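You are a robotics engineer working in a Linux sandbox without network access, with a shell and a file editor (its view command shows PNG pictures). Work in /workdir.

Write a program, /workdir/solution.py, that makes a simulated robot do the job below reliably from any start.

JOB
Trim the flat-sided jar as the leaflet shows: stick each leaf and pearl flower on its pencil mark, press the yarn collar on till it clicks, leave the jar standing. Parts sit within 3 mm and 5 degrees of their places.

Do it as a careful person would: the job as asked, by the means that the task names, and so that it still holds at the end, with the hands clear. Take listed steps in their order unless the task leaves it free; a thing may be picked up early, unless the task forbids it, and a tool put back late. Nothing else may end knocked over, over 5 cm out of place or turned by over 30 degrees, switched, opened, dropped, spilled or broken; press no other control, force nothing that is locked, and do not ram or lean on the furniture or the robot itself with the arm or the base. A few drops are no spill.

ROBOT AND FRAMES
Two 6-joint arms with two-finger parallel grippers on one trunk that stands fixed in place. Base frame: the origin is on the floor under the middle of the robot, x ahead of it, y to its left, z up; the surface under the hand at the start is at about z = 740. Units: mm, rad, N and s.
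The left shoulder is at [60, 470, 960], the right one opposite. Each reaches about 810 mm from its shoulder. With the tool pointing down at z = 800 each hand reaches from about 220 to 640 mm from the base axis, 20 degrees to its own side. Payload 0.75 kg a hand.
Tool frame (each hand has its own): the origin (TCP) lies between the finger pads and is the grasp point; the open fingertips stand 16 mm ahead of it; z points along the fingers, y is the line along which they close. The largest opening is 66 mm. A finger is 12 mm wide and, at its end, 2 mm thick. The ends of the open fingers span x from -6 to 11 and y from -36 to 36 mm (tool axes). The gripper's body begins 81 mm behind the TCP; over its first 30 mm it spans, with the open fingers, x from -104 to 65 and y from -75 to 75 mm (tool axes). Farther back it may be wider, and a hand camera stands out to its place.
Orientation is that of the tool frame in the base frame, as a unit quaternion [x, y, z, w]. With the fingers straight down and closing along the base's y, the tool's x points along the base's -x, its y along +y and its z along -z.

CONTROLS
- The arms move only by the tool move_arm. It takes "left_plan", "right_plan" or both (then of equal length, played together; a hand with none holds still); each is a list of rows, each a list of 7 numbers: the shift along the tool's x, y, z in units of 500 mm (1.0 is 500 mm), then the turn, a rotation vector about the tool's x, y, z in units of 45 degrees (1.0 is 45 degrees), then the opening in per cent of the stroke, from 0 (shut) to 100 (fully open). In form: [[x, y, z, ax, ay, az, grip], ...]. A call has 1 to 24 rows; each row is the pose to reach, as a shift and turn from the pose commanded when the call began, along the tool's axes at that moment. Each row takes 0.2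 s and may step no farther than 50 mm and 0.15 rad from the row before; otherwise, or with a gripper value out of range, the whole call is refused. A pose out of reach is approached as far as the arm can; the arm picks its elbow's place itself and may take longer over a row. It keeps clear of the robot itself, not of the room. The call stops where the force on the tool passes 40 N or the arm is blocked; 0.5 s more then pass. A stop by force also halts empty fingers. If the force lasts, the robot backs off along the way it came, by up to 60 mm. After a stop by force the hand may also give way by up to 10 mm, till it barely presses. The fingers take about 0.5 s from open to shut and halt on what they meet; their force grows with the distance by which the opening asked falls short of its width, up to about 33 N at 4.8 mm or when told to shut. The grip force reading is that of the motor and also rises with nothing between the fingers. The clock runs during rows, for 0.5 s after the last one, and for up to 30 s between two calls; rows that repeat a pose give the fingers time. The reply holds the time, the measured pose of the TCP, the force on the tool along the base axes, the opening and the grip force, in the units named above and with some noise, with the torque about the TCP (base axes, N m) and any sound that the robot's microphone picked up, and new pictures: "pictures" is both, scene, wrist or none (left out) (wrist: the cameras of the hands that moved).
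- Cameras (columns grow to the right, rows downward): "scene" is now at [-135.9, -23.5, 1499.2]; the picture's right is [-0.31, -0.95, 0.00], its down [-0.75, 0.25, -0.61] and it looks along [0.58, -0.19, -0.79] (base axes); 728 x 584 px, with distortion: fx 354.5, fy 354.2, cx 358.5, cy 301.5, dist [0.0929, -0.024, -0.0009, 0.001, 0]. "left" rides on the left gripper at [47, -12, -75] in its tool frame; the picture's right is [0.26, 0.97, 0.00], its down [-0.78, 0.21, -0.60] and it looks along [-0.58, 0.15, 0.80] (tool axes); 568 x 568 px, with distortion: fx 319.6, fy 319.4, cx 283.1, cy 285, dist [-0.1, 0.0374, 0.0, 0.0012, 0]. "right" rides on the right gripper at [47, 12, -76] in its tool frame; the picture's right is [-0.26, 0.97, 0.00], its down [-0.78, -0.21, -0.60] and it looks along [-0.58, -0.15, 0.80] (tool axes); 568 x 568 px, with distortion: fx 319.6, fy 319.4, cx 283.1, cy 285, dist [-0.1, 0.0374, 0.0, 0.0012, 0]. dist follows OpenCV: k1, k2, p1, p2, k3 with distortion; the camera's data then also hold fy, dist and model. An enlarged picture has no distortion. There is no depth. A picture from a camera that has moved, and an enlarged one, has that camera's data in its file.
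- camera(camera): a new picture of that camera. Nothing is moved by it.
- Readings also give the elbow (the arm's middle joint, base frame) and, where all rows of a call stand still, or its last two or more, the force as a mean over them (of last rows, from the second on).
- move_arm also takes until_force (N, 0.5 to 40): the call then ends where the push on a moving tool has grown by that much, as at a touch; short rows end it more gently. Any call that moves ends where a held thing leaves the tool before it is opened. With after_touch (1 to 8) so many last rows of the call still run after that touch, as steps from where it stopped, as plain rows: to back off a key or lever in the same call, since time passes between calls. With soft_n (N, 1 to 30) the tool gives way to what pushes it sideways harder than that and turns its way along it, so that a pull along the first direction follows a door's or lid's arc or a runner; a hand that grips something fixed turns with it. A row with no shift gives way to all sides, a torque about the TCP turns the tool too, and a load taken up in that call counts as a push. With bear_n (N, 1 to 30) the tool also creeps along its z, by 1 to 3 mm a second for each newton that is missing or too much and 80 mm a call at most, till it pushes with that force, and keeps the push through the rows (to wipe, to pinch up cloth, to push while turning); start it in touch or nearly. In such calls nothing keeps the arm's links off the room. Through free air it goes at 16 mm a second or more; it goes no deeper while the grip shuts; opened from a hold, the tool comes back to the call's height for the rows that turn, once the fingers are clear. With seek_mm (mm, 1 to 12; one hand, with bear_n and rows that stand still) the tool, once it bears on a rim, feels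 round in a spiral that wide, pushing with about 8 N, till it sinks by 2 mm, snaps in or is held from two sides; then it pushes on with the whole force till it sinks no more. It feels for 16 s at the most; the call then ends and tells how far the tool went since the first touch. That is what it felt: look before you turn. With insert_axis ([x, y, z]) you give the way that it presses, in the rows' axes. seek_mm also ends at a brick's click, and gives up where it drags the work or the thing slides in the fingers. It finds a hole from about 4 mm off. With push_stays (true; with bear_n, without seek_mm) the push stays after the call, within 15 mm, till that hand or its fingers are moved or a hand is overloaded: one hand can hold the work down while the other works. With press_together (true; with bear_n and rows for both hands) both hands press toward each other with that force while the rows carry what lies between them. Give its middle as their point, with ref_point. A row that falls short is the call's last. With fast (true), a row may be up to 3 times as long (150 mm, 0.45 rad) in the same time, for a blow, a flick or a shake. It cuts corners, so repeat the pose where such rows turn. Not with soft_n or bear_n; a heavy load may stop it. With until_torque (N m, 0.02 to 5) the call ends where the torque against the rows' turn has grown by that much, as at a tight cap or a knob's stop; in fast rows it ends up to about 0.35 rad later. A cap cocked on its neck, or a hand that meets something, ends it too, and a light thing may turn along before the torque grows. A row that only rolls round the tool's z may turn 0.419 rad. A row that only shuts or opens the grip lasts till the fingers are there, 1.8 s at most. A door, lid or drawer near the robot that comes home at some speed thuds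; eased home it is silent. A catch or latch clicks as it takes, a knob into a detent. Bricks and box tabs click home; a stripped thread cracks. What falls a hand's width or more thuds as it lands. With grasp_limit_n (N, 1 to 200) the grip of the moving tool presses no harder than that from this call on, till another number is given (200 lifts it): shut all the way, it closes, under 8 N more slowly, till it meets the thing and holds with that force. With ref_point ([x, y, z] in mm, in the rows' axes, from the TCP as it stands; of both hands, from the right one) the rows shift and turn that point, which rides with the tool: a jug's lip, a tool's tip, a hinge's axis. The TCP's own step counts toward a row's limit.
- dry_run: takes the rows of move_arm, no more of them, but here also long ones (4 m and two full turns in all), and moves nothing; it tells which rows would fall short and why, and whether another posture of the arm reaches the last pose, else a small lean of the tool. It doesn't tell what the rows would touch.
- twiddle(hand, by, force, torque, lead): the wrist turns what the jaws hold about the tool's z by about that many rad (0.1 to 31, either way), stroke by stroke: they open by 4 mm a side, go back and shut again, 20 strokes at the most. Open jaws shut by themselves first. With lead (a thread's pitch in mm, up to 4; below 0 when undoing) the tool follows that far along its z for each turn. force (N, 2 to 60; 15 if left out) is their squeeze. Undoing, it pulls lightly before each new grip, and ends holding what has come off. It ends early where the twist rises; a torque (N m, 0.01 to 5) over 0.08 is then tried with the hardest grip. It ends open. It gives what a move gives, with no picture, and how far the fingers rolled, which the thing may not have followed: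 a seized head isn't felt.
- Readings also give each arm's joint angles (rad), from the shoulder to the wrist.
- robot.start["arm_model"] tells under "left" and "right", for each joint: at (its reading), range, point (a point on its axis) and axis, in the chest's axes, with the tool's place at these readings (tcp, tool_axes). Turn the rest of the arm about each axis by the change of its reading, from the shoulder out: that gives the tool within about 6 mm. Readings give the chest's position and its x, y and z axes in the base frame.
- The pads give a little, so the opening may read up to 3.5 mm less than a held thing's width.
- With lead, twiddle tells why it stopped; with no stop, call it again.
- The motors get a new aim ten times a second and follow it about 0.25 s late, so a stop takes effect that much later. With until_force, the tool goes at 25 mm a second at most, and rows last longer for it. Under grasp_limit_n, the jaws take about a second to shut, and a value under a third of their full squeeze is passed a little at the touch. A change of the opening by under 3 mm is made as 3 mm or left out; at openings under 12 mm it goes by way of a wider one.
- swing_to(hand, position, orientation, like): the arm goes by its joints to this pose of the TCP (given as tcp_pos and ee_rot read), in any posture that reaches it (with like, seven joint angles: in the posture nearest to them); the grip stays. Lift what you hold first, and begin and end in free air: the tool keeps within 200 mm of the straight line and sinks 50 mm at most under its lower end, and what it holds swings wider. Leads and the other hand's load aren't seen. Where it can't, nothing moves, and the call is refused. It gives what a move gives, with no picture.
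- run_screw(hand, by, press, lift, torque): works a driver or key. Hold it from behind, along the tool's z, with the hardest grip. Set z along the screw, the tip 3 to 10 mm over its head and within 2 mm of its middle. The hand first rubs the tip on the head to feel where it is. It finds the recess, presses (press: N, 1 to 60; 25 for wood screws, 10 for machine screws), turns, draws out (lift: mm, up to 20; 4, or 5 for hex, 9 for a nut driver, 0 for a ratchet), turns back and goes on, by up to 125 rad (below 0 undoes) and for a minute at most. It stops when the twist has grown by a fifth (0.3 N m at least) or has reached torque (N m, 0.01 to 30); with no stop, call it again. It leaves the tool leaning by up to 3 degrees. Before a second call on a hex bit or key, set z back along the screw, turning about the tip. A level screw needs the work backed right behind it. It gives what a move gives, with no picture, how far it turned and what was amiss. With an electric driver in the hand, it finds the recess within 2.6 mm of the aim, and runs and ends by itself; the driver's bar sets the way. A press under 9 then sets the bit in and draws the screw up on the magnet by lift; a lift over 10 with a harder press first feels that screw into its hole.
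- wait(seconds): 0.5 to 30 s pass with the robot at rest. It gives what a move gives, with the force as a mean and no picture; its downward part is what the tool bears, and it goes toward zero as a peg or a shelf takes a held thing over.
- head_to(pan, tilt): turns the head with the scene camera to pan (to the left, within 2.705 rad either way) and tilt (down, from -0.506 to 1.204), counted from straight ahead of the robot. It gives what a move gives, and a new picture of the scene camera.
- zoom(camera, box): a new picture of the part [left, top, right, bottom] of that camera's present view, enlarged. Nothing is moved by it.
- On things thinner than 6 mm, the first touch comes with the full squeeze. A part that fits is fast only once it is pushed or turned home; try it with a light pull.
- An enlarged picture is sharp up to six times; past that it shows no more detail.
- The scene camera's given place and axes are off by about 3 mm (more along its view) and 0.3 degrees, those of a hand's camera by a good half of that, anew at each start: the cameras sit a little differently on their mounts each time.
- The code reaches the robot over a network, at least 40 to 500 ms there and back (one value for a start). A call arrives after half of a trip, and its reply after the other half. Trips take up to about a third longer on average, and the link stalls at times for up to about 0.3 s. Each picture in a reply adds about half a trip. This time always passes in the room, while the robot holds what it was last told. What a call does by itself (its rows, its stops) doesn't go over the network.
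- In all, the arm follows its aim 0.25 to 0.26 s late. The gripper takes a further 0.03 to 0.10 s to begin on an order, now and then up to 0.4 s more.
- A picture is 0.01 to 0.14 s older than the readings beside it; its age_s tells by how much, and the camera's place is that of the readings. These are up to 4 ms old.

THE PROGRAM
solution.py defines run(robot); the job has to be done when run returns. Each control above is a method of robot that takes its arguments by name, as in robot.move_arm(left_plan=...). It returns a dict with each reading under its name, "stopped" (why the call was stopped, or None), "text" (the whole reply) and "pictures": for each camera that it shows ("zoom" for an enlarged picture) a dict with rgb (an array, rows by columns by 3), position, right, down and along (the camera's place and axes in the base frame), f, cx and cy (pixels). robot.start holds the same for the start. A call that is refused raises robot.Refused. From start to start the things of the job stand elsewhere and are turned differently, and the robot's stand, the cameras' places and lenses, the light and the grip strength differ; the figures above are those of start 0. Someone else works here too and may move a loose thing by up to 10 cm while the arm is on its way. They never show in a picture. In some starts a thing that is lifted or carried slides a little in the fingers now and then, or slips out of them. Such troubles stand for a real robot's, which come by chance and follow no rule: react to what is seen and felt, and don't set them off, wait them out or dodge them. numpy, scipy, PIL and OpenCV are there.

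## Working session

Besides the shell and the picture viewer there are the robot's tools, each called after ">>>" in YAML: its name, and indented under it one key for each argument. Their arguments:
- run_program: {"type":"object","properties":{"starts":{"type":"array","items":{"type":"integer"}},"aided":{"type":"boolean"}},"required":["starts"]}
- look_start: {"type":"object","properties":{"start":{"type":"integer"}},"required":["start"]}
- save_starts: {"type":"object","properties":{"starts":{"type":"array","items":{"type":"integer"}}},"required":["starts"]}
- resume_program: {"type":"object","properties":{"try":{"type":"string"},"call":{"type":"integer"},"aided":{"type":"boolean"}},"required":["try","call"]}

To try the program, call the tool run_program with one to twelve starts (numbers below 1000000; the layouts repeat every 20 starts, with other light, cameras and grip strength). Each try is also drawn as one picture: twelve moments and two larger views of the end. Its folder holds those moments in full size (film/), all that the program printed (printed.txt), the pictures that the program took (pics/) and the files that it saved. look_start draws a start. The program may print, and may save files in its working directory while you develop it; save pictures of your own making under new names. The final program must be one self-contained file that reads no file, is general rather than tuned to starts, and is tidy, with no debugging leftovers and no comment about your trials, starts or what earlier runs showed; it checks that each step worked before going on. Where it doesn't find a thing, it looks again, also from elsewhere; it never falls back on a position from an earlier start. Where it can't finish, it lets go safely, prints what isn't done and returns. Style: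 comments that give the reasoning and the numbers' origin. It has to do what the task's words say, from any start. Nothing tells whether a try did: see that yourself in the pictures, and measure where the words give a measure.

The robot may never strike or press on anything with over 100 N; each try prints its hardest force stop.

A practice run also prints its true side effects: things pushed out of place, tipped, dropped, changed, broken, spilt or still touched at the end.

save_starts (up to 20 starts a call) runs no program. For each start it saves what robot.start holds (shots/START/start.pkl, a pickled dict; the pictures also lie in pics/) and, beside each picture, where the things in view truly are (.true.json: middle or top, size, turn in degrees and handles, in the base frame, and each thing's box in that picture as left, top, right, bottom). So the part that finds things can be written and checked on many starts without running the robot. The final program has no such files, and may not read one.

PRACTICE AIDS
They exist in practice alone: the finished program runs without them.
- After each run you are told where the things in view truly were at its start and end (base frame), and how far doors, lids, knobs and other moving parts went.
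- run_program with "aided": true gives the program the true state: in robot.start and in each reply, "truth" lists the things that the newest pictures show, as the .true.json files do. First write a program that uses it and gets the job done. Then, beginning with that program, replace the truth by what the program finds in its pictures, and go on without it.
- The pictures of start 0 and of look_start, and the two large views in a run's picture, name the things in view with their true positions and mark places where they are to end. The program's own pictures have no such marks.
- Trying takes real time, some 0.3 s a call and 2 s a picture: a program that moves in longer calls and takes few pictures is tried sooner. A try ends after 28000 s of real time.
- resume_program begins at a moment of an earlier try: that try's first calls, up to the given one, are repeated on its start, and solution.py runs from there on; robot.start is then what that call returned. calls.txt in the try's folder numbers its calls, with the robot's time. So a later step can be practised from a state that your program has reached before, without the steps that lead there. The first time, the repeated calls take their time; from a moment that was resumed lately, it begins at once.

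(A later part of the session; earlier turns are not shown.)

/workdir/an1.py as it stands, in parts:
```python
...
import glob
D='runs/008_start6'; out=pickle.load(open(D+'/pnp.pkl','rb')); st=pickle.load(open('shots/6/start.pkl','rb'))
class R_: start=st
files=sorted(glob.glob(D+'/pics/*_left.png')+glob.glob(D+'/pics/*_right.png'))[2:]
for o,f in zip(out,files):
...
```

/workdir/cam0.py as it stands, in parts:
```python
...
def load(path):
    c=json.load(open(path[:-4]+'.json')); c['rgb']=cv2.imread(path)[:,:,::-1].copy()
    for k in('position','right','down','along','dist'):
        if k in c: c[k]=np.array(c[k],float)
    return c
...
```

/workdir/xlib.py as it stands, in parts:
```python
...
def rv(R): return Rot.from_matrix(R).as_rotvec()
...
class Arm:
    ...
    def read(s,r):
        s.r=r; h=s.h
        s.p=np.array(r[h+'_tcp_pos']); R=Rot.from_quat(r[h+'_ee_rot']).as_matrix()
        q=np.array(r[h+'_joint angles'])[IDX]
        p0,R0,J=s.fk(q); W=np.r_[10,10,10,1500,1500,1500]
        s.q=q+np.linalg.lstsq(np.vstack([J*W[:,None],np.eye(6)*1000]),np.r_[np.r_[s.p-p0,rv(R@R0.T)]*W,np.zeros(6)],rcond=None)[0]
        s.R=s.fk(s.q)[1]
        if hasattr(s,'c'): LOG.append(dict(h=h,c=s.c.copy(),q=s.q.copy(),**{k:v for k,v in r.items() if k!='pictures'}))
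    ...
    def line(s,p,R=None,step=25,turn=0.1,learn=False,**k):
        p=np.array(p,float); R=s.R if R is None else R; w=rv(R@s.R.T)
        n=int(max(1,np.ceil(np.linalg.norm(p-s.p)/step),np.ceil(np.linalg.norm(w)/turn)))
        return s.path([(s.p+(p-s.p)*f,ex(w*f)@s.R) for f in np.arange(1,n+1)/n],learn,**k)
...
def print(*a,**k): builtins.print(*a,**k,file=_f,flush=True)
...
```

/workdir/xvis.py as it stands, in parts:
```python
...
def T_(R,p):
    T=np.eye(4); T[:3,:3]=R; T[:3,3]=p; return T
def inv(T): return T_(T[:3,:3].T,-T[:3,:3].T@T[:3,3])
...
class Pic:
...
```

View /workdir/pics/m.png

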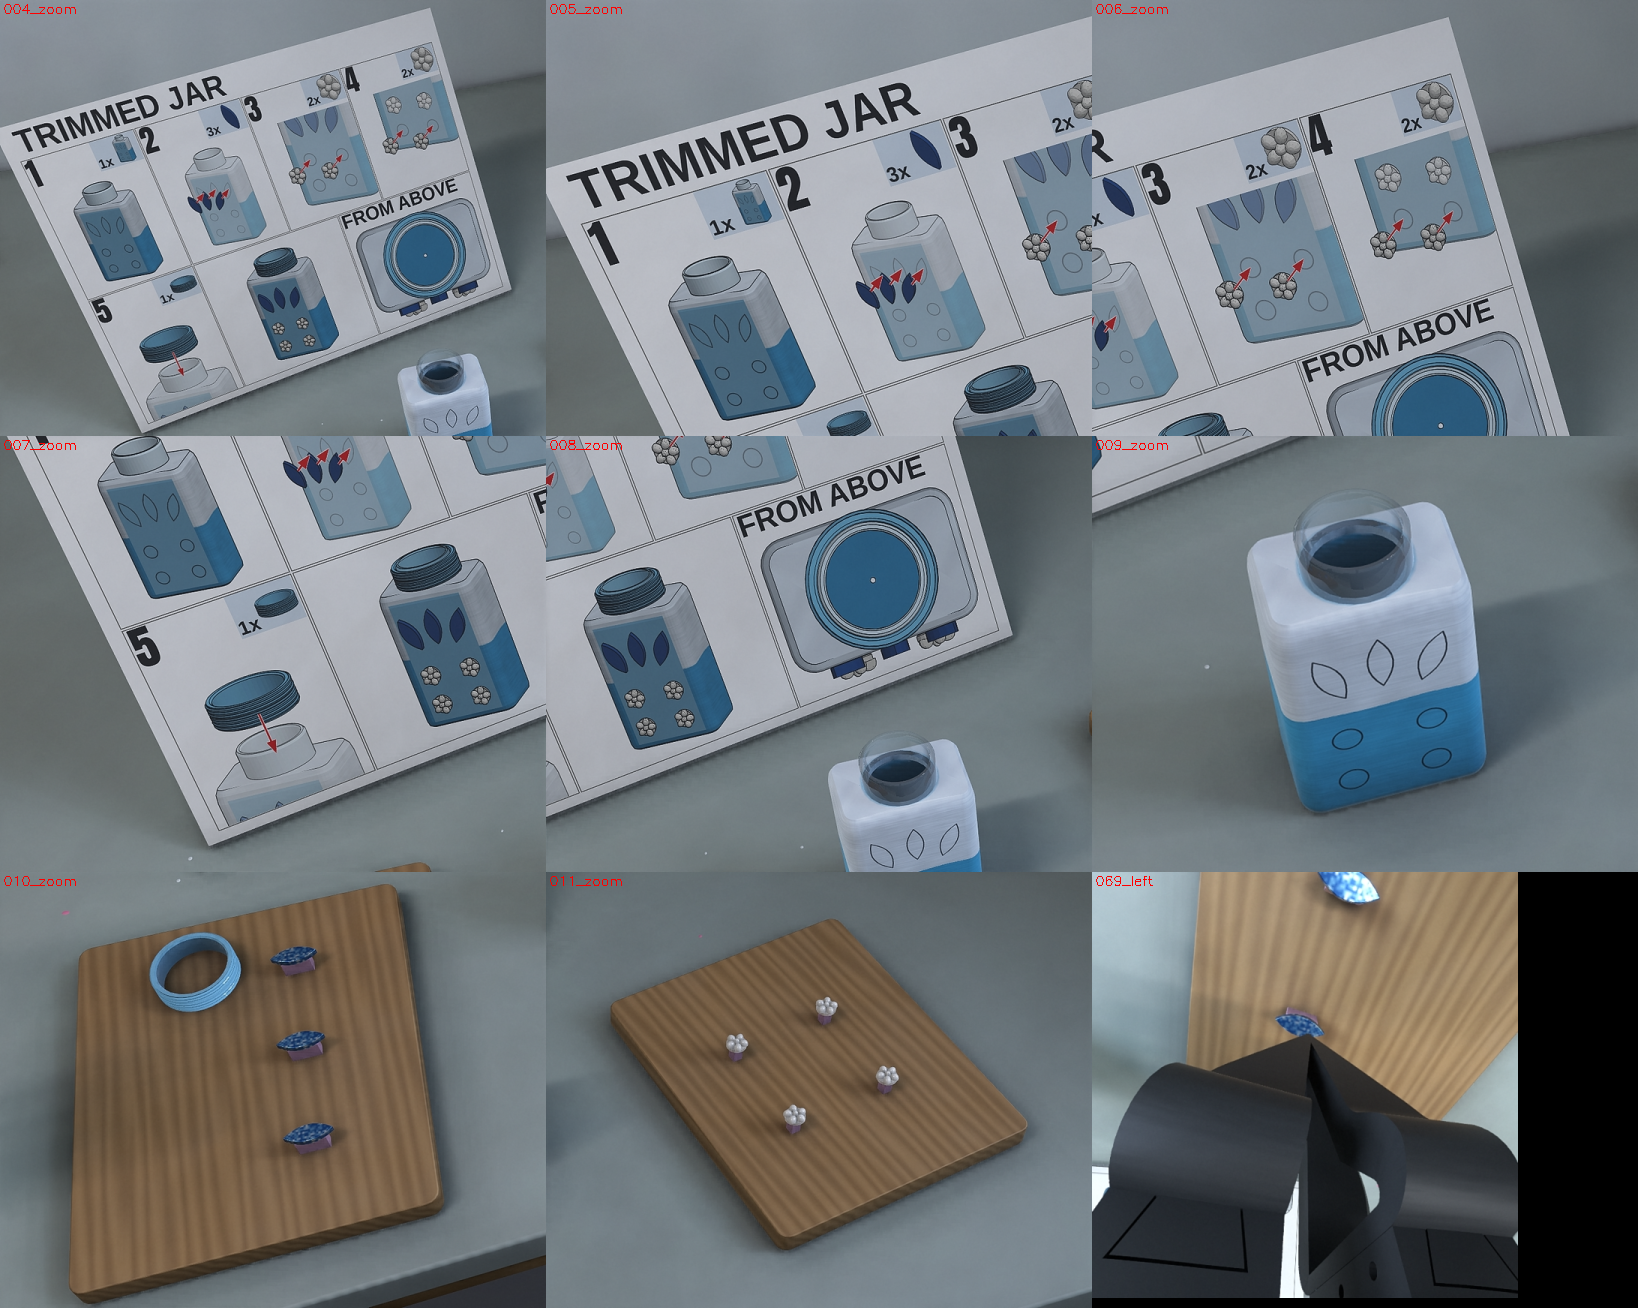

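```bash
cd /workdir; cat an4.py; python3 - <<'E'
import pickle,numpy as np,cv2
o=pickle.load(open('runs/009_start6/tips.pkl','rb'))
np.set_printoptions(precision=3,suppress=True)
for h,w,d,X in o: print(h,w,X[:3,3],d['f'],d['cx'],d['cy'],d.get('age_s'))
im=np.vstack([np.hstack([o[i][2]['rgb'] for i in r]) for r in([0,2,4],[5,7,9])])
cv2.imwrite('pics/m.png',im[...,::-1])
E
```

```text
exec(open('xlib.py').read().split('import builtins')[0]); exec(open('xvis.py').read())
out=pickle.load(open('runs/009_start6/tips.pkl','rb'))
items=[(Pic(d),cam,w,int(h=='right')) for h,w,d,cam in out]
def lines(m,w,n=8):
    A=[];Dd=[];S=[]
    for sg in(-1,1):
        for a,d,lo,hi,o in(([0,m[0],16],[1,0,m[1]],0,7.5,[0,-1,0]),([m[2],m[3],16],[-m[4],m[5],-1],2,25,[-1,-1,0]),([m[6],m[7],16],[m[8],m[9],-1],1.5,10,[1,0,0])):
            for t in np.linspace(lo,hi,n):
                A.append((np.array(a)+t*np.array(d)+[0,w/2,0])*[1,sg,1]); Dd.append(np.array(d)*[1,sg,1]); S.append(np.array(o)*[1,sg,1])
    return np.array(A),np.array(Dd,float),np.array(S,float)
def geo(pic,cam,x,m,w):
    I=inv(cam@T_(ex(x[3:]),x[:3])); A,Dd,S=lines(m,w); uv=pic.px(app(I,A)); t=pic.px(app(I,A+Dd*.1))-uv; n=t[:,::-1]*[1,-1]; n/=np.linalg.norm(n,axis=1)[:,None]
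    n*=np.sign(((pic.px(app(I,A+S*.1))-uv)*n).sum(1))[:,None]; return uv,n
m0=np.array([0,0,-1.3,0,.2,0,9.3,1,.25,.4]); x0=np.array([1.0,1.0,-7.75,-.0068,.0047,.0035,-.5,1.35,3.04,-.0044,.006,.0044])
y=np.r_[m0,x0]
imgs=[cv2.GaussianBlur(p.rgb.astype(np.float32).sum(2),(0,0),.8) for p,*_ in items]
for W in(14,8,4,3):
    obs=[]
    for (pic,cam,w,k),img in zip(items,imgs):
        uv,n=geo(pic,cam,y[10+6*k:16+6*k],y[:10],w); t=np.arange(-W-1,W+1.01,.1); I=sample(img,uv[:,None]+t[:,None]*n[:,None]); d=I[:,20:]-I[:,:-20]
        j=d.argmax(1); ok=d.max(1)>.25*I[:,0]; obs.append((uv+t[j+10,None]*n,ok))
    def res(y):
        r=[]
        for (pic,cam,w,k),(o,ok) in zip(items,obs):
            uv,n=geo(pic,cam,y[10+6*k:16+6*k],y[:10],w); r.append((((o-uv)*n).sum(1)*ok)/.3)
        return np.r_[np.concatenate(r),(y[10:]-x0)/([1,1,1,.003,.003,.003]*2),(y[:10]-m0)/[1,.03,3,1,1,1,3,3,1,1]]
    y=least_squares(res,y,loss='soft_l1',x_scale='jac').x; r=res(y)[:480].reshape(-1,48)*.3
    print(W,np.round(y[:10],3).tolist(),np.median(abs(r)).round(2))
print(y[10:13],np.degrees(y[13:16]),y[16:19],np.degrees(y[19:22]),[i[2] for i in items]); print(r.reshape(10,6,8).mean(2))
print()
C={}
for n,((pic,cam,w,k),(o,ok)) in enumerate(zip(items,obs)):
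    L=[]
    for j in range(6):
        P=o[j*8:j*8+8]; vx,vy,x0_,y0_=cv2.fitLine(P.astype(np.float32),cv2.DIST_HUBER,0,.01,.01).ravel(); L.append(np.cross([x0_,y0_,1],[x0_+vx,y0_+vy,1]))
    for f in(0,1):
        for c in(1,2):
            p=np.cross(L[3*f],L[3*f+c]); d=cam[:3,:3]@pic.rays(p[:2]/p[2])[0]
            C.setdefault((k,f,c),[]).append((w,d/np.linalg.norm(d),cam[:3,3]))
    print(k,w,cam[:3,3],np.degrees(rv(cam[:3,:3])))
for key,v in C.items():
    sg=2*key[1]-1
    A=np.vstack([np.eye(3)-np.outer(d,d) for w,d,c in v]); b=np.concatenate([(np.eye(3)-np.outer(d,d))@(c-[0,sg*w/2,0]) for w,d,c in v])
    p=np.linalg.lstsq(A,b,rcond=None)[0]; print(key,p,np.round((A@p-b).reshape(-1,3),2).tolist())
left 66.1 [ 47.674 -11.744 -74.287] 607.0 283.0 412.3 0.092
left 49.9 [ 47.923 -11.744 -74.29 ] 607.0 283.0 412.3 0.113
left 35.1 [ 47.923 -11.744 -74.29 ] 607.0 283.0 412.3 0.11
left 20.0 [ 47.999 -11.84  -74.19 ] 607.0 283.0 412.3 0.097
left 11.9 [ 48.099 -11.74  -74.089] 607.0 283.0 412.3 0.095
right 66.1 [ 48.018  12.807 -75.355] 607.0 283.0 412.3 0.123
right 49.9 [ 47.974  12.608 -75.28 ] 607.0 283.0 412.3 0.12
right 35.1 [ 47.937  12.796 -75.013] 607.0 283.0 412.3 0.107
right 20.0 [ 47.814  12.891 -75.115] 607.0 283.0 412.3 0.114
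right 11.9 [ 47.461  13.139 -74.905] 607.0 283.0 412.3 0.101
```

View /workdir/pics/m.png

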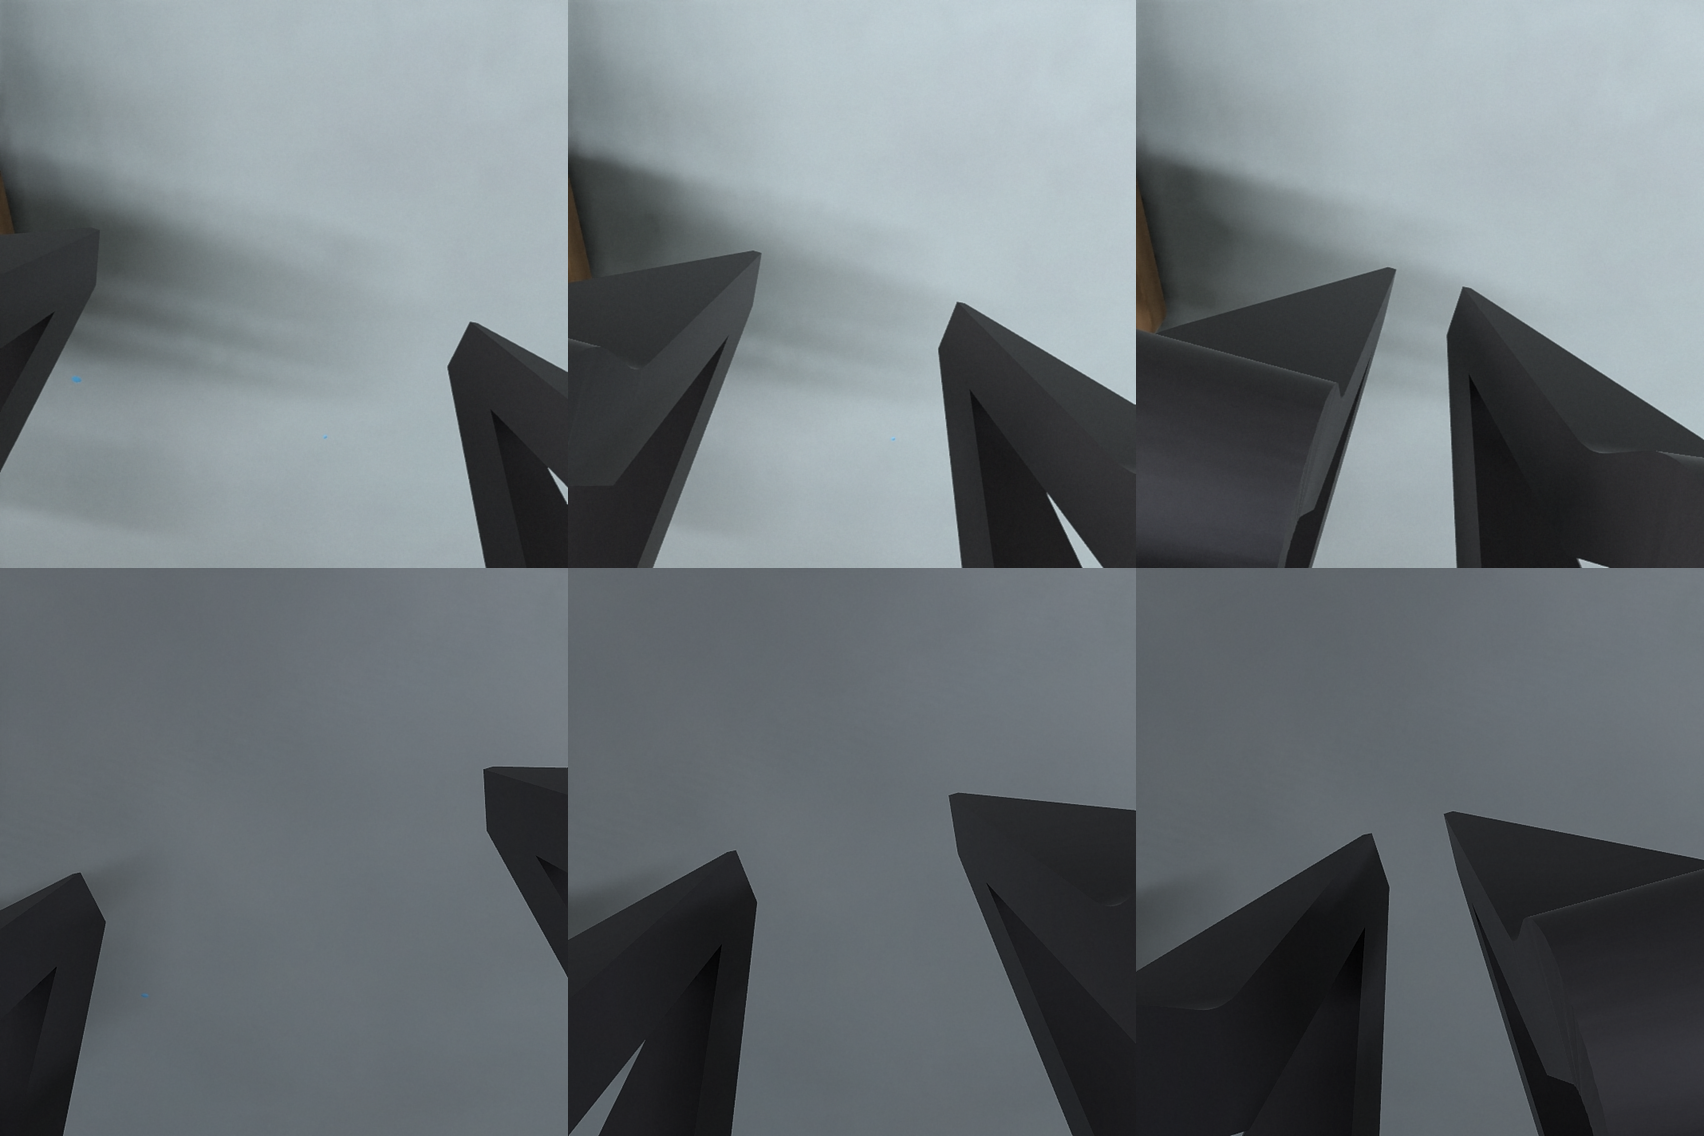

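```bash
cd /workdir; python3 - <<'E'
s=open('an4.py').read()
s=s.replace("items=[(Pic(d),cam,w,int(h=='right')) for h,w,d,cam in out]","""st=pickle.load(open('shots/6/start.pkl','rb'))
XX={h:inv(T_(Rot.from_quat(st[h+'_ee_rot']).as_matrix(),st[h+'_tcp_pos']))@Pic(st['pictures'][h]).T for h in('left','right')}
items=[(Pic(d),XX[h],w,int(h=='right')) for h,w,d,cam in out]""")
s=s.replace("    print(k,w,cam[:3,3],np.degrees(rv(cam[:3,:3])))\n","")
open('an4.py','w').write(s)
E
python3 an4.py; python3 - <<'E'
import pickle,numpy as np
exec(open('/workdir/xlib.py').read().split('import builtins')[0]); exec(open('/workdir/xvis.py').read())
for n in range(0,20,3):
    st=pickle.load(open(f'/workdir/shots/{n}/start.pkl','rb'))
    for h in('left','right'):
        X=inv(T_(Rot.from_quat(st[h+'_ee_rot']).as_matrix(),st[h+'_tcp_pos']))@Pic(st['pictures'][h]).T
        print(n,h,X[:3,3],np.degrees(rv(X[:3,:3])),st['pictures'][h]['f'])
print(st.keys()); print(st['text'][:1500])
E
```

```text
14 [-0.071, 0.004, -1.154, -0.049, 0.342, 0.094, 8.673, 2.226, 0.225, 0.39] 0.27
8 [-0.053, 0.008, -0.915, -0.128, 0.363, 0.103, 8.791, 2.135, 0.208, 0.427] 0.25
4 [-0.053, 0.006, -1.014, -0.099, 0.358, 0.101, 8.766, 2.101, 0.203, 0.445] 0.23
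3 [-0.053, 0.01, -1.058, -0.095, 0.357, 0.101, 8.74, 2.11, 0.205, 0.442] 0.24
[-0.68  1.42 -8.3 ] [-0.21  0.17  0.22] [-0.51  1.6   1.58] [-0.72  0.26  0.22] [66.1, 49.9, 35.1, 20.0, 11.9, 66.1, 49.9, 35.1, 20.0, 11.9]
[[ 0.09  0.34  0.    0.15  0.04  0.02]
 [-0.35 -0.34  0.39 -0.31 -0.46  0.15]
 [ 0.35  0.28  0.12  0.17 -0.   -0.29]
 [ 0.04 -0.02  0.01  0.17 -0.09 -0.3 ]
 [-0.33 -0.23  0.1  -0.02 -0.29 -0.37]
 [-0.01  0.17  0.26  0.12  0.36  0.27]
 [-0.38 -0.33  0.21 -0.44 -0.36  0.47]
 [ 0.27  0.43 -0.17  0.01  0.43 -0.08]
 [ 0.03  0.16 -0.19  0.16  0.12 -0.03]
 [-0.02 -0.22 -0.33 -0.1  -0.04 -0.02]]

(0, 0, 1) [-4.04  1.26 23.54] [[0.27, -0.06, 0.13], [0.26, 0.06, 0.14], [0.32, -0.03, 0.17], [-0.22, 0.0, -0.12], [-0.64, 0.03, -0.33]]
(0, 0, 2) [ 6.26  1.1  23.92] [[0.35, -0.0, 0.15], [-0.02, 0.06, 0.0], [-0.06, -0.11, -0.03], [-0.13, -0.03, -0.05], [-0.15, 0.07, -0.07]]
(0, 1, 1) [-4.38  1.12 23.89] [[-0.13, 0.03, -0.08], [-0.01, -0.06, 0.02], [0.1, 0.03, 0.05], [-0.05, 0.02, -0.03], [0.09, -0.02, 0.05]]
(0, 1, 2) [ 6.06  1.08 23.91] [[0.03, 0.02, 0.0], [0.05, -0.05, 0.04], [-0.03, 0.02, -0.02], [0.01, 0.0, 0.0], [-0.05, -0.0, -0.02]]
(1, 0, 1) [ 2.03  0.91 16.11] [[-0.09, -0.02, -0.05], [-0.03, 0.06, 0.01], [0.04, -0.06, 0.0], [0.1, -0.02, 0.05], [-0.02, 0.03, -0.0]]
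(1, 0, 2) [12.62  1.03 15.91] [[0.06, -0.01, 0.02], [0.03, 0.03, 0.02], [0.0, -0.05, -0.01], [-0.04, 0.01, -0.01], [-0.06, 0.01, -0.02]]
(1, 1, 1) [ 2.18  0.75 16.32] [[0.01, 0.04, -0.0], [-0.12, -0.06, -0.05], [0.17, 0.01, 0.08], [-0.03, 0.01, -0.01], [-0.03, 0.0, -0.01]]
(1, 1, 2) [12.83  0.87 16.24] [[0.1, 0.04, 0.03], [0.13, -0.07, 0.06], [0.03, 0.01, 0.01], [-0.06, 0.05, -0.02], [-0.2, -0.03, -0.08]]
0 left [ 46.42 -12.4  -74.59] [-31.12 -23.97  72.37] 319.6
0 right [ 46.65  12.58 -75.48] [-25.58 -33.29 100.7 ] 319.6
3 left [ 47.94 -12.64 -74.46] [-31.12 -23.9   72.41] 319.6
3 right [ 47.53  12.19 -75.37] [-25.55 -33.32 100.82] 319.6
6 left [ 47.67 -11.6  -74.03] [-31.08 -24.14  72.37] 319.6
6 right [ 47.75  12.58 -75.68] [-25.57 -33.51 100.76] 319.6
9 left [ 47.34 -13.3  -74.29] [-31.02 -23.98  72.47] 319.6
9 right [ 46.71  11.78 -75.28] [-25.51 -33.35 100.88] 319.6
12 left [ 46.57 -12.3  -74.18] [-31.12 -23.89  72.54] 319.6
12 right [ 46.7   13.18 -75.58] [-25.55 -33.31 100.85] 319.6
15 left [ 46.22 -12.55 -74.31] [-31.02 -23.97  72.35] 319.6
15 right [ 46.35  12.43 -75.16] [-25.58 -33.43 100.71] 319.6
18 left [ 47.74 -12.69 -74.48] [-31.22 -23.85  72.41] 319.6
18 right [ 47.53  12.24 -75.45] [-25.6  -33.33 100.74] 319.6
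dict_keys(['stopped', 'text', 'clock', 'left_tcp_pos', 'left_ee_rot', 'left_ft_force', 'left_ft_torque', 'left_grip_width', 'left_grip_force', 'left_joint angles', 'left_elbow', 'right_tcp_pos', 'right_ee_rot', 'right_ft_force', 'right_ft_torque', 'right_grip_width', 'right_grip_force', 'right_joint angles', 'right_elbow', 'chest position', 'chest axes', 'head pan, tilt', 'pictures', 'arm_model'])
clock: 0.0
left_tcp_pos: [264.3, 117.0, 1073.7]
left_ee_rot: [0.002, 1.0, 0.006, -0.004]
left_ft_force: [0.1, 0.4, -0.2]
left_ft_torque: [-0.01, 0.0, 0.0]
left_grip_width: 65.9
left_grip_force: 0.0
left_joint angles: [1.045, 0.182, 0.0, 1.293, 0.002, 1.684, 1.042]
left_elbow: [116.0, 373.0, 1243.9]
right_tcp_pos: [299.5, -187.0, 1127.5]
right_ee_rot: [-0.001, 1.0, -0.005, -0.005]
right_ft_force: [-1.1, 0.2, -0.2]
right_ft_torque: [-0.01, -0.01, 0.02]
right_grip_width: 65.9
right_grip_force: 0.1
right_joint angles: [0.867, 0.079, 0.0, 1.246, 0.002, 1.833, 0.864]
right_elbow: [114.0, -406.9, 1253.9]
chest position: [-0.0, -0.0, 959.9]
chest axes: [[1.0, 0.0, 0.0], [0.0, 1.0, 0.0], [0.0, 0.0, 1.0]]
head pan, tilt: [-0.049, 0.948]
```

```bash
cd /workdir
mkdir -p src; cat > src/a_geom.py <<'E'
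import cv2
import numpy as np
from scipy.ndimage import gaussian_filter1d
from scipy.optimize import least_squares
from scipy.spatial.transform import Rotation

TABLE = 740.0
DOWN = np.diag([-1.0, 1.0, -1.0])


def skew(v):
    return np.array([[0, -v[2], v[1]], [v[2], 0, -v[0]], [-v[1], v[0], 0]])


def turn(w):
    return cv2.Rodrigues(np.asarray(w, float))[0]


def rotvec(R):
    return Rotation.from_matrix(R).as_rotvec()


def rot_x(deg):
    return turn([np.radians(deg), 0, 0])


def rot_y(deg):
    return turn([0, np.radians(deg), 0])


def rot_z(deg):
    return turn([0, 0, np.radians(deg)])


def pose(R=np.eye(3), p=(0, 0, 0)):
    T = np.eye(4)
    T[:3, :3], T[:3, 3] = R, p
    return T


def shift(x, y, z):
    return pose(p=(x, y, z))


def inv(T):
    return pose(T[:3, :3].T, -T[:3, :3].T @ T[:3, 3])


def apply(T, points):
    return np.asarray(points, float) @ T[:3, :3].T + T[:3, 3]


def gap(A, B):
    """Shift and rotation vector that lead from pose A to pose B, in base axes."""
    return np.r_[B[:3, 3] - A[:3, 3], rotvec(B[:3, :3] @ A[:3, :3].T)]


def between(A, B, f):
    d = gap(A, B) * f
    return pose(turn(d[3:]) @ A[:3, :3], A[:3, 3] + d[:3])


def heading(T):
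    """Direction of a frame's x axis seen from above, in degrees."""
    return np.degrees(np.arctan2(T[1, 0], T[0, 0]))


def wrap(deg, period=360):
    return (deg + period / 2) % period - period / 2


def norm(v):
    return float(np.linalg.norm(v))


E
cat > src/b_pic.py <<'E'
class Picture:
    """A picture with its lens and the camera's pose in the base frame."""

    def __init__(self, data):
        self.rgb = np.asarray(data['rgb'])
        self.f = np.array([data['f'], data.get('fy', data['f'])])
        self.c = np.array([data['cx'], data['cy']])
        self.dist = np.array(data.get('dist', np.zeros(5)), float)
        axes = np.array([data['right'], data['down'], data['along']]).T
        self.T = pose(Rotation.from_matrix(axes).as_matrix(), data['position'])
        self.size = np.array(self.rgb.shape[1::-1])

    def pixels(self, points):
        """Pixels of points given in the camera's frame (OpenCV lens model)."""
        x, y = np.moveaxis(points[..., :2] / np.maximum(points[..., 2:], 1), -1, 0)
        k1, k2, p1, p2, k3 = self.dist
        r = np.minimum(x * x + y * y, 3)
        g = 1 + r * (k1 + r * (k2 + r * k3))
        bent = [x * g + 2 * p1 * x * y + p2 * (r + 2 * x * x), y * g + p1 * (r + 2 * y * y) + 2 * p2 * x * y]
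        return np.stack(bent, -1) * self.f + self.c

    def project(self, points):
        return self.pixels(apply(inv(self.T), points))

    def inside(self, uv, margin=2):
        return ((uv > margin) & (uv < self.size - 1 - margin)).all(-1)


def sample(image, uv):
    uv = uv.astype(np.float32)
    return cv2.remap(image, uv[..., 0], uv[..., 1], cv2.INTER_LINEAR, borderMode=cv2.BORDER_REPLICATE)


def on_plane(C, rays):
    """Where rays (camera frame) meet the plane z = 0 of the frame C, in that frame."""
    back = inv(C)
    d = rays @ back[:3, :3].T
    return back[:3, 3] - d * (back[2, 3] / d[..., 2:])


FINGER_EDGES = [((0, -0.05, 16), (1, 0, 0), (0, 7.5), (0, -1, 0)),
                ((-1.06, -0.1, 16), (-0.357, 0.101, -1), (2, 22), (-1, -1, 0)),
                ((8.74, 2.11, 16), (0.205, 0.442, -1), (1.5, 10), (1, 0, 0))]


def finger_outline(picture, mount, opening):
    """Pixels on the fingertips' outline and its outward normals there."""
    rows = []
    for side in (-1, 1):
        for start, way, span, out in FINGER_EDGES:
            for t in np.linspace(*span, 8):
                p = np.add(start, np.multiply(way, t)) + [0, opening / 2, 0]
                rows.append(np.array([p, p + np.multiply(way, 0.1), p + np.multiply(out, 0.1)]) * [1, side, 1])
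    uv, along, outward = np.moveaxis(picture.pixels(apply(inv(mount), np.array(rows))), 1, 0)
    normal = (along - uv)[:, ::-1] * [1, -1]
    normal /= np.linalg.norm(normal, axis=1)[:, None]
    return uv, normal * np.sign(((outward - uv) * normal).sum(1))[:, None]


def fit_mount(views, mount):
    """The camera's true pose on the gripper, from (picture, opening) views of the dark fingertips."""
    images = [cv2.GaussianBlur(np.log(p.rgb.astype(np.float32).sum(2) + 20), (0, 0), 0.8) for p, _ in views]
    spread = np.r_[2, 2, 6, 0.004, 0.004, 0.004]

    def moved(x):
        return mount @ pose(turn(x[3:]), x[:3])

    def contrast(x):
        total = 0
        for (picture, opening), image in zip(views, images):
            uv, normal = finger_outline(picture, moved(x), opening)
            sides = sample(image, uv[:, None] + np.array([-4, 4])[:, None] * normal[:, None])
            total += np.clip(sides[:, 1] - sides[:, 0], 0, 0.4).mean()
        return total

    grid = [np.r_[a, b, c, 0, 0, 0] for a in np.arange(-4.5, 5, 1.5) for b in np.arange(-4.5, 5, 1.5)
            for c in np.arange(-12, 13, 3)]
    x = max(grid, key=contrast)
    for reach in (12, 6, 3):
        found = []
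        for (picture, opening), image in zip(views, images):
            uv, normal = finger_outline(picture, moved(x), opening)
            t = np.arange(-reach - 1, reach + 1.01, 0.1)
            level = sample(np.exp(image), uv[:, None] + t[:, None] * normal[:, None])
            rise = level[:, 20:] - level[:, :-20]
            seen = (rise.max(1) > 0.15 * level[:, 0]) & picture.inside(uv, reach + 2)
            found.append((uv + t[rise.argmax(1) + 10, None] * normal, seen))

        def misses(x):
            out = []
            for (picture, opening), (edge, seen) in zip(views, found):
                uv, normal = finger_outline(picture, moved(x), opening)
                out.append(((edge - uv) * normal).sum(1)[seen])
            return np.concatenate(out)

        x = least_squares(lambda x: np.r_[misses(x) / 0.5, x / spread], x, x_scale=spread, loss='soft_l1').x
    return moved(x), (abs(misses(x)) < 1).sum() / (48 * len(views))


E
cat > src/c_marks.py <<'E'
MARKS = [(-19.5, 79, 22), (0, 82, 0), (19.5, 79, -22), (-16.5, 43, 0), (16.5, 43, 0), (-16.5, 18, 0), (16.5, 18, 0)]
FACE_MIDDLE = np.array([0, 54.0, 0])


def lens(half_length, half_width, n, part=0.9):
    """Points and outward normals on a leaf shape of two arcs, long along y."""
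    r = (half_length ** 2 + half_width ** 2) / (2 * half_width)
    t = np.linspace(-part, part, n) * np.arcsin(half_length / r)
    normals = np.c_[np.cos(t), np.sin(t), 0 * t]
    points = r * normals - [r - half_width, 0, 0]
    return np.vstack([points, -points]), np.vstack([normals, -normals])


def circle(radius, n):
    t = np.arange(n) * 2 * np.pi / n
    normals = np.c_[np.cos(t), np.sin(t), 0 * t]
    return radius * normals, normals


def mark_pose(k):
    u, v, angle = MARKS[k]
    return pose(rot_z(angle), (u, v, 0))


def pencil_lines(which, n):
    points, normals = [], []
    for k in which:
        p, m = lens(12.6, 4.73, n) if k < 3 else circle(5.7, 2 * n)
        points.append(apply(mark_pose(k), p))
        normals.append(m @ mark_pose(k)[:3, :3].T)
    return np.vstack(points), np.vstack(normals)


def fit_marks(picture, face, which=range(7), reach=25, angle=12):
    """The pose of the marked face near the guess, and how many of 24 points a mark lie on a pencil line."""
    C = inv(picture.T) @ face
    image = np.log(picture.rgb[..., 1:].astype(np.float32).sum(2) + 12)
    cell = 0.4
    U, V = np.meshgrid(np.arange(-36 - reach, 36 + reach, cell), np.arange(4 - reach, 104 + reach, cell))
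    smooth = cv2.GaussianBlur(image, (0, 0), max(0.3, picture.f[0] / abs(C[2, 3]) * cell * 0.4))
    flat = cv2.GaussianBlur(sample(smooth, picture.pixels(apply(C, np.dstack([U, V, 0 * U])))), (0, 0), 0.6)
    lines = np.minimum(cv2.morphologyEx(flat, cv2.MORPH_BLACKHAT, np.ones((5, 5), np.uint8)), 0.25)
    lines = cv2.GaussianBlur(lines, (0, 0), 2) - cv2.GaussianBlur(lines, (0, 0), 6)
    P, N = pencil_lines(which, 30)
    best = (-1,)
    for a in np.arange(-angle, angle + 0.1, 3):
        for scale in (0.94, 1, 1.06):
            Q = (P - FACE_MIDDLE) @ rot_z(a).T * scale + FACE_MIDDLE
            stencil = np.zeros((int(100 / cell), int(72 / cell)), np.float32)
            np.add.at(stencil, tuple(np.round((Q[:, 1::-1] + [-4, 36]) / cell).astype(int).T), 1)
            _, score, _, (i, j) = cv2.minMaxLoc(cv2.matchTemplate(lines, stencil, cv2.TM_CCORR))
            if score > best[0]:
                best = (score, Q + [U[j, i] + 36, V[j, i] - 4, 0])

    def moved(x):
        return C @ pose(turn(x[3:]), x[:3] + FACE_MIDDLE - turn(x[3:]) @ FACE_MIDDLE)

    spread = np.r_[30, 30, 30, 0.1, 0.1, 0.2]
    rays = apply(C, best[1])[::10]
    x = least_squares(lambda x: np.r_[(on_plane(moved(x), rays) - P[::10])[:, :2].ravel(), x / spread],
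                      np.zeros(6), x_scale=spread).x
    P, N = pencil_lines(which, 12)
    for width in (2.5, 1.5, 0.8, 0.8):
        t = np.arange(-width - 0.8, width + 0.81, 0.1)
        uv = picture.pixels(apply(moved(x), P[:, None] + t[:, None] * N[:, None]))
        level = gaussian_filter1d(sample(image, uv), 1.5, axis=1)
        depth = np.minimum(level[:, :-16], level[:, 16:]) - level[:, 8:-8]
        curve = (level[:, :-16] + level[:, 16:]) / 2 - level[:, 8:-8]
        i, j = np.arange(len(P)), np.clip((depth + curve).argmax(1), 1, depth.shape[1] - 2)
        seen = (depth[i, j] > 0.06) & picture.inside(uv).all(1)
        a, b, c = curve[i, j - 1], curve[i, j], curve[i, j + 1]
        offset = t[j + 8] + 0.1 * np.clip((a - c) / (2 * (a - 2 * b + c) - 1e-9), -1, 1)
        rays = apply(moved(x), P + offset[:, None] * N)[seen]

        def misses(x):
            return ((on_plane(moved(x), rays) - P[seen]) * N[seen]).sum(1)

        fit = least_squares(lambda x: np.r_[misses(x) / (0.12 * width), 0.5 * x / spread], x,
                            x_scale=spread, loss='soft_l1')
        x = fit.x
    hits = np.zeros(len(P))
    hits[seen] = abs(misses(x)) < 0.3
    found = picture.T @ moved(x)
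    axes = np.kron(np.eye(2), (picture.T @ C)[:3, :3])
    return found, hits.reshape(-1, 24).sum(1), axes @ np.linalg.inv(fit.jac.T @ fit.jac) @ axes.T


def standing(x, y, yaw):
    R = rot_z(yaw) @ rot_x(90)
    return pose(R, np.array([x, y, TABLE]) + 25 * R[:, 2])


def lying(x, y, yaw):
    return pose(rot_z(yaw), (x, y, TABLE + 50))


E
cat > src/d_arm.py <<'E'
JOINTS = [0, 1, 3, 4, 5, 6]


class Arm:
    def __init__(self, robot, name):
        self.robot, self.name = robot, name
        start = robot.start
        model = start['arm_model'][name]
        chest = np.array([0, 0, start['chest position'][2]])
        self.zero = np.array(model['at'])[JOINTS]
        self.limits = np.array(model['range'])[JOINTS]
        self.axes = np.array(model['axis'])[JOINTS]
        self.axes /= np.linalg.norm(self.axes, axis=1)[:, None]
        self.points = np.array(model['point'])[JOINTS] + chest
        self.home = pose(Rotation.from_matrix(np.array(model['tool_axes']).T).as_matrix(), model['tcp'] + chest)
        self.offsets = np.zeros(6)
        self.lag = np.array([[-4.5, -27, -12, -4, -6, -4], [4.5, -5, 4, 4, 4, 4]]) * 1e-3
        self.read(start)
        self.aim = self.q.copy()
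        self.grip = 100.0
        self.mount = inv(self.fk(self.q)[0]) @ Picture(start['pictures'][name]).T
        self.lens = Picture(start['pictures'][name])
        self.tilt = np.zeros(3)
        self.marks, self.sights = [], []

    def fk(self, q):
        R, t = np.eye(3), np.zeros(3)
        axes, points = np.empty((6, 3)), np.empty((6, 3))
        for i, (axis, point) in enumerate(zip(self.axes, self.points)):
            axes[i], points[i] = R @ axis, R @ point + t
            R = R @ turn(axis * (q[i] - self.zero[i]))
            t = points[i] - R @ point
        T = pose(R, t) @ self.home
        return T, np.vstack([np.cross(axes, T[:3, 3] - points).T, axes.T])

    def ik(self, T, q):
        """Joint readings near q at which the tool truly is at T, or None."""
        q = q + self.offsets
        weight = np.r_[1, 1, 1, 300, 300, 300]
        for _ in range(40):
            now, J = self.fk(q)
            e, J = gap(now, T) * weight, J * weight[:, None]
            if abs(e).max() < 0.01:
                q = q - self.offsets
                return q if (q > self.limits[:, 0] + 0.03).all() and (q < self.limits[:, 1] - 0.03).all() else None
            step = np.linalg.solve(J.T @ J + np.eye(6), J.T @ e)
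            q = q + step * min(1, 0.4 / max(abs(step).max(), 1e-9))
        return None

    def read(self, reply):
        self.reply = reply
        said = pose(Rotation.from_quat(reply[self.name + '_ee_rot']).as_matrix(), reply[self.name + '_tcp_pos'])
        q = np.array(reply[self.name + '_joint angles'])[JOINTS]
        T, J = self.fk(q)
        weight = np.r_[10, 10, 10, 1500, 1500, 1500]
        self.q = q + np.linalg.lstsq(np.vstack([J * weight[:, None], 1000 * np.eye(6)]),
                                     np.r_[gap(T, said) * weight, np.zeros(6)], rcond=None)[0]
        self.opening = reply[self.name + '_grip_width']
        self.force = np.array(reply[self.name + '_ft_force'])

    @property
    def tool(self):
        return self.fk(self.q + self.offsets)[0]

    def camera_at(self, tool):
        return tool @ self.mount @ pose(turn(self.tilt))

    def look(self, box=None):
        if box is None:
            picture = Picture(self.robot.camera(camera=self.name)['pictures'][self.name])
        else:
            picture = Picture(self.robot.zoom(camera=self.name, box=[int(b) for b in box])['pictures']['zoom'])
        picture.q = self.q.copy()
        picture.T = self.camera_at(self.tool)
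        return picture

    def send(self, aims, **options):
        while len(aims):
            part, aims = aims[:24], aims[24:]
            back = inv(self.fk(self.aim)[0])
            rows = []
            for aim in part:
                step = back @ self.fk(aim)[0]
                rows.append([*map(float, np.r_[step[:3, 3] / 500, rotvec(step[:3, :3]) / (np.pi / 4)]), self.grip])
            self.read(self.robot.move_arm(**{self.name + '_plan': rows}, **options))
            self.aim = part[-1].copy()
            if self.reply['stopped']:
                return False
        return True

    def solve(self, poses, q):
        qs = [q]
        for T in poses:
            q = self.ik(T, q)
            if q is None:
                return None
            qs.append(q)
        return np.array(qs)

    def follow(self, qs, **options):
        lag, aims = self.aim - self.q, []
        for step, q in zip(np.diff(qs, axis=0), qs[1:]):
            if len(qs) <= 5:
                step = qs[-1] - qs[0]
            lag = np.where(step > 4e-4, self.lag[1], np.where(step < -4e-4, self.lag[0], lag))
            aims.append(q + lag)
        return self.send(aims, **options)

    def move(self, T, step=25, **options):
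        start = self.tool
        d = gap(start, T)
        n = int(np.ceil(max(norm(d[:3]) / step, norm(d[3:]) / 0.09, 1)))
        qs = self.solve([between(start, T, (i + 1) / n) for i in range(n)], self.q)
        if qs is None:
            raise ValueError('out of reach')
        return self.follow(qs, **options)

    def swing(self, T, like=None):
        q = self.ik(T, self.q if like is None else like)
        T = self.fk(q)[0]
        self.read(self.robot.swing_to(hand=self.name, position=T[:3, 3].tolist(),
                                      orientation=Rotation.from_matrix(T[:3, :3]).as_quat().tolist(),
                                      like=np.insert(q, 2, 0).tolist()))
        self.aim = q

    def jaws(self, opening, **options):
        self.grip = float(np.clip(opening / 0.655, 0, 100))
        return self.send([self.aim] * 2, **options)

    def new_landmark(self, T, spread):
        """A thing at rest: its pose and how unsure its x, y, z (mm) and heading (rad) are."""
        self.marks.append(dict(prior=T, spread=np.array(spread, float), x=np.zeros(4)))
        return len(self.marks) - 1

    def landmark(self, k):
        mark = self.marks[k]
        return pose(turn([0, 0, mark['x'][3]]) @ mark['prior'][:3, :3], mark['prior'][:3, 3] + mark['x'][:3])

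    def sight(self, k, picture, seen, covariance):
        """Takes in that the picture shows landmark k at the pose `seen`, and calibrates the arm anew."""
        _, J = self.fk(picture.q + self.offsets)
        lever = np.eye(6)
        lever[:3, 3:] = -skew(seen[:3, 3] - self.fk(picture.q + self.offsets)[0][:3, 3])
        play = lever @ J * 0.001
        whiten = np.linalg.inv(np.linalg.cholesky(covariance + play @ play.T))
        relative = inv(picture.T) @ seen
        self.sights.append((k, picture.q, relative, whiten))
        self.calibrate()
        picture.T = self.camera_at(self.fk(picture.q + self.offsets)[0])
        return picture.T @ relative

    def calibrate(self):
        spread = np.r_[[0.03] * 6, [0.006] * 3, np.concatenate([m['spread'] for m in self.marks])]
        for _ in range(3):
            x = np.r_[self.offsets, self.tilt, np.concatenate([m['x'] for m in self.marks])]
            rows, misses = [np.diag(1 / spread)], [x / spread]
            for k, q, relative, whiten in self.sights:
                tool, J = self.fk(q + self.offsets)
                camera = self.camera_at(tool)
                seen = camera @ relative
                H = np.zeros((6, len(x)))
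                H[:, :6] = np.vstack([J[:3] - skew(seen[:3, 3] - tool[:3, 3]) @ J[3:], J[3:]])
                H[:, 6:9] = np.vstack([-skew(seen[:3, 3] - camera[:3, 3]) @ camera[:3, :3], camera[:3, :3]])
                H[[0, 1, 2, 5], 9 + 4 * k + np.arange(4)] = -1
                miss = whiten @ gap(self.landmark(k), seen)
                trust = 1 if _ == 0 and q is self.sights[-1][1] else 1 / np.sqrt(1 + miss @ miss / 30)
                rows.append(trust * whiten @ H)
                misses.append(trust * miss)
            x = x - np.linalg.lstsq(np.vstack(rows), np.concatenate(misses), rcond=None)[0]
            self.offsets, self.tilt = x[:6], x[6:9]
            for mark, part in zip(self.marks, x[9:].reshape(-1, 4)):
                mark['x'] = part


E
cat > src/dev.py <<'E'
import builtins, pickle
np.set_printoptions(precision=2, suppress=True, linewidth=200)
_f = open('dbg.txt', 'w')
def dbg(*a, **k): builtins.print(*a, **k, file=_f, flush=True)
def truth(r, name): return [t for t in r['truth'] if name in t['name']]
def show(a, t=''):
    T = a.tool; r = a.reply
    dbg(t, r['clock'], T[:3, 3], np.degrees(rotvec(T[:3, :3] @ DOWN.T)), 'F', a.force, 'M', r[a.name+'_ft_torque'], 'g', a.opening, r[a.name + '_grip_force'], 'c-q', np.round((a.aim - a.q) * 1000, 1), r['stopped'] or '', [l for l in r['text'].split('\n') if 'ound' in l or 'click' in l])
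def szoom(robot, P, w=50):
    s = Picture(robot.start['pictures']['scene']) if 'scene' in robot.start['pictures'] else SCENE
    m = s.project(np.array(P, float))
    return robot.zoom(camera='scene', box=[int(m[0] - w), int(m[1] - w * .8), int(m[0] + w), int(m[1] + w * .8)])
E
python3 - <<'E'
import pickle,numpy as np
st=pickle.load(open('/workdir/shots/0/start.pkl','rb'))
print(st['arm_model']['right'])
E
```

```text
{'at': [0.85992, -0.0075, 0.0, 1.40185, 0.0, 1.76261, 0.85539], 'range': [[-3.05433, 3.05433], [-1.81514, 1.22173], [0.0, 0.0], [0.03491, 3.10669], [-3.05433, 3.05433], [-1.8326, 2.19911], [-3.05433, 3.05433]], 'point': [[60.0, -470.0, -48.0], [60.0, -470.0, 0.0], [60.0, -470.0, 0.0], [97.4, -426.6, 300.4], [225.9, -277.3, 335.5], [290.1, -202.7, 353.1], [289.0, -204.0, 248.3]], 'axis': [[0.0, 0.0, 1.0], [-0.7578, 0.6524, 0.0], [0.0, 0.0, 0.0], [-0.7578, 0.6524, 0.0], [0.6423, 0.7461, 0.1754], [-0.7579, 0.6524, 0.0], [-0.0102, -0.0117, -0.9999]], 'slides': [False, False, False, False, False, False, False], 'tcp': [288.1, -205.1, 153.3], 'tool_axes': [[-0.9999, -0.0038, 0.0094], [-0.0039, 0.9999, -0.0117], [-0.0094, -0.0117, -0.9999]]}
```

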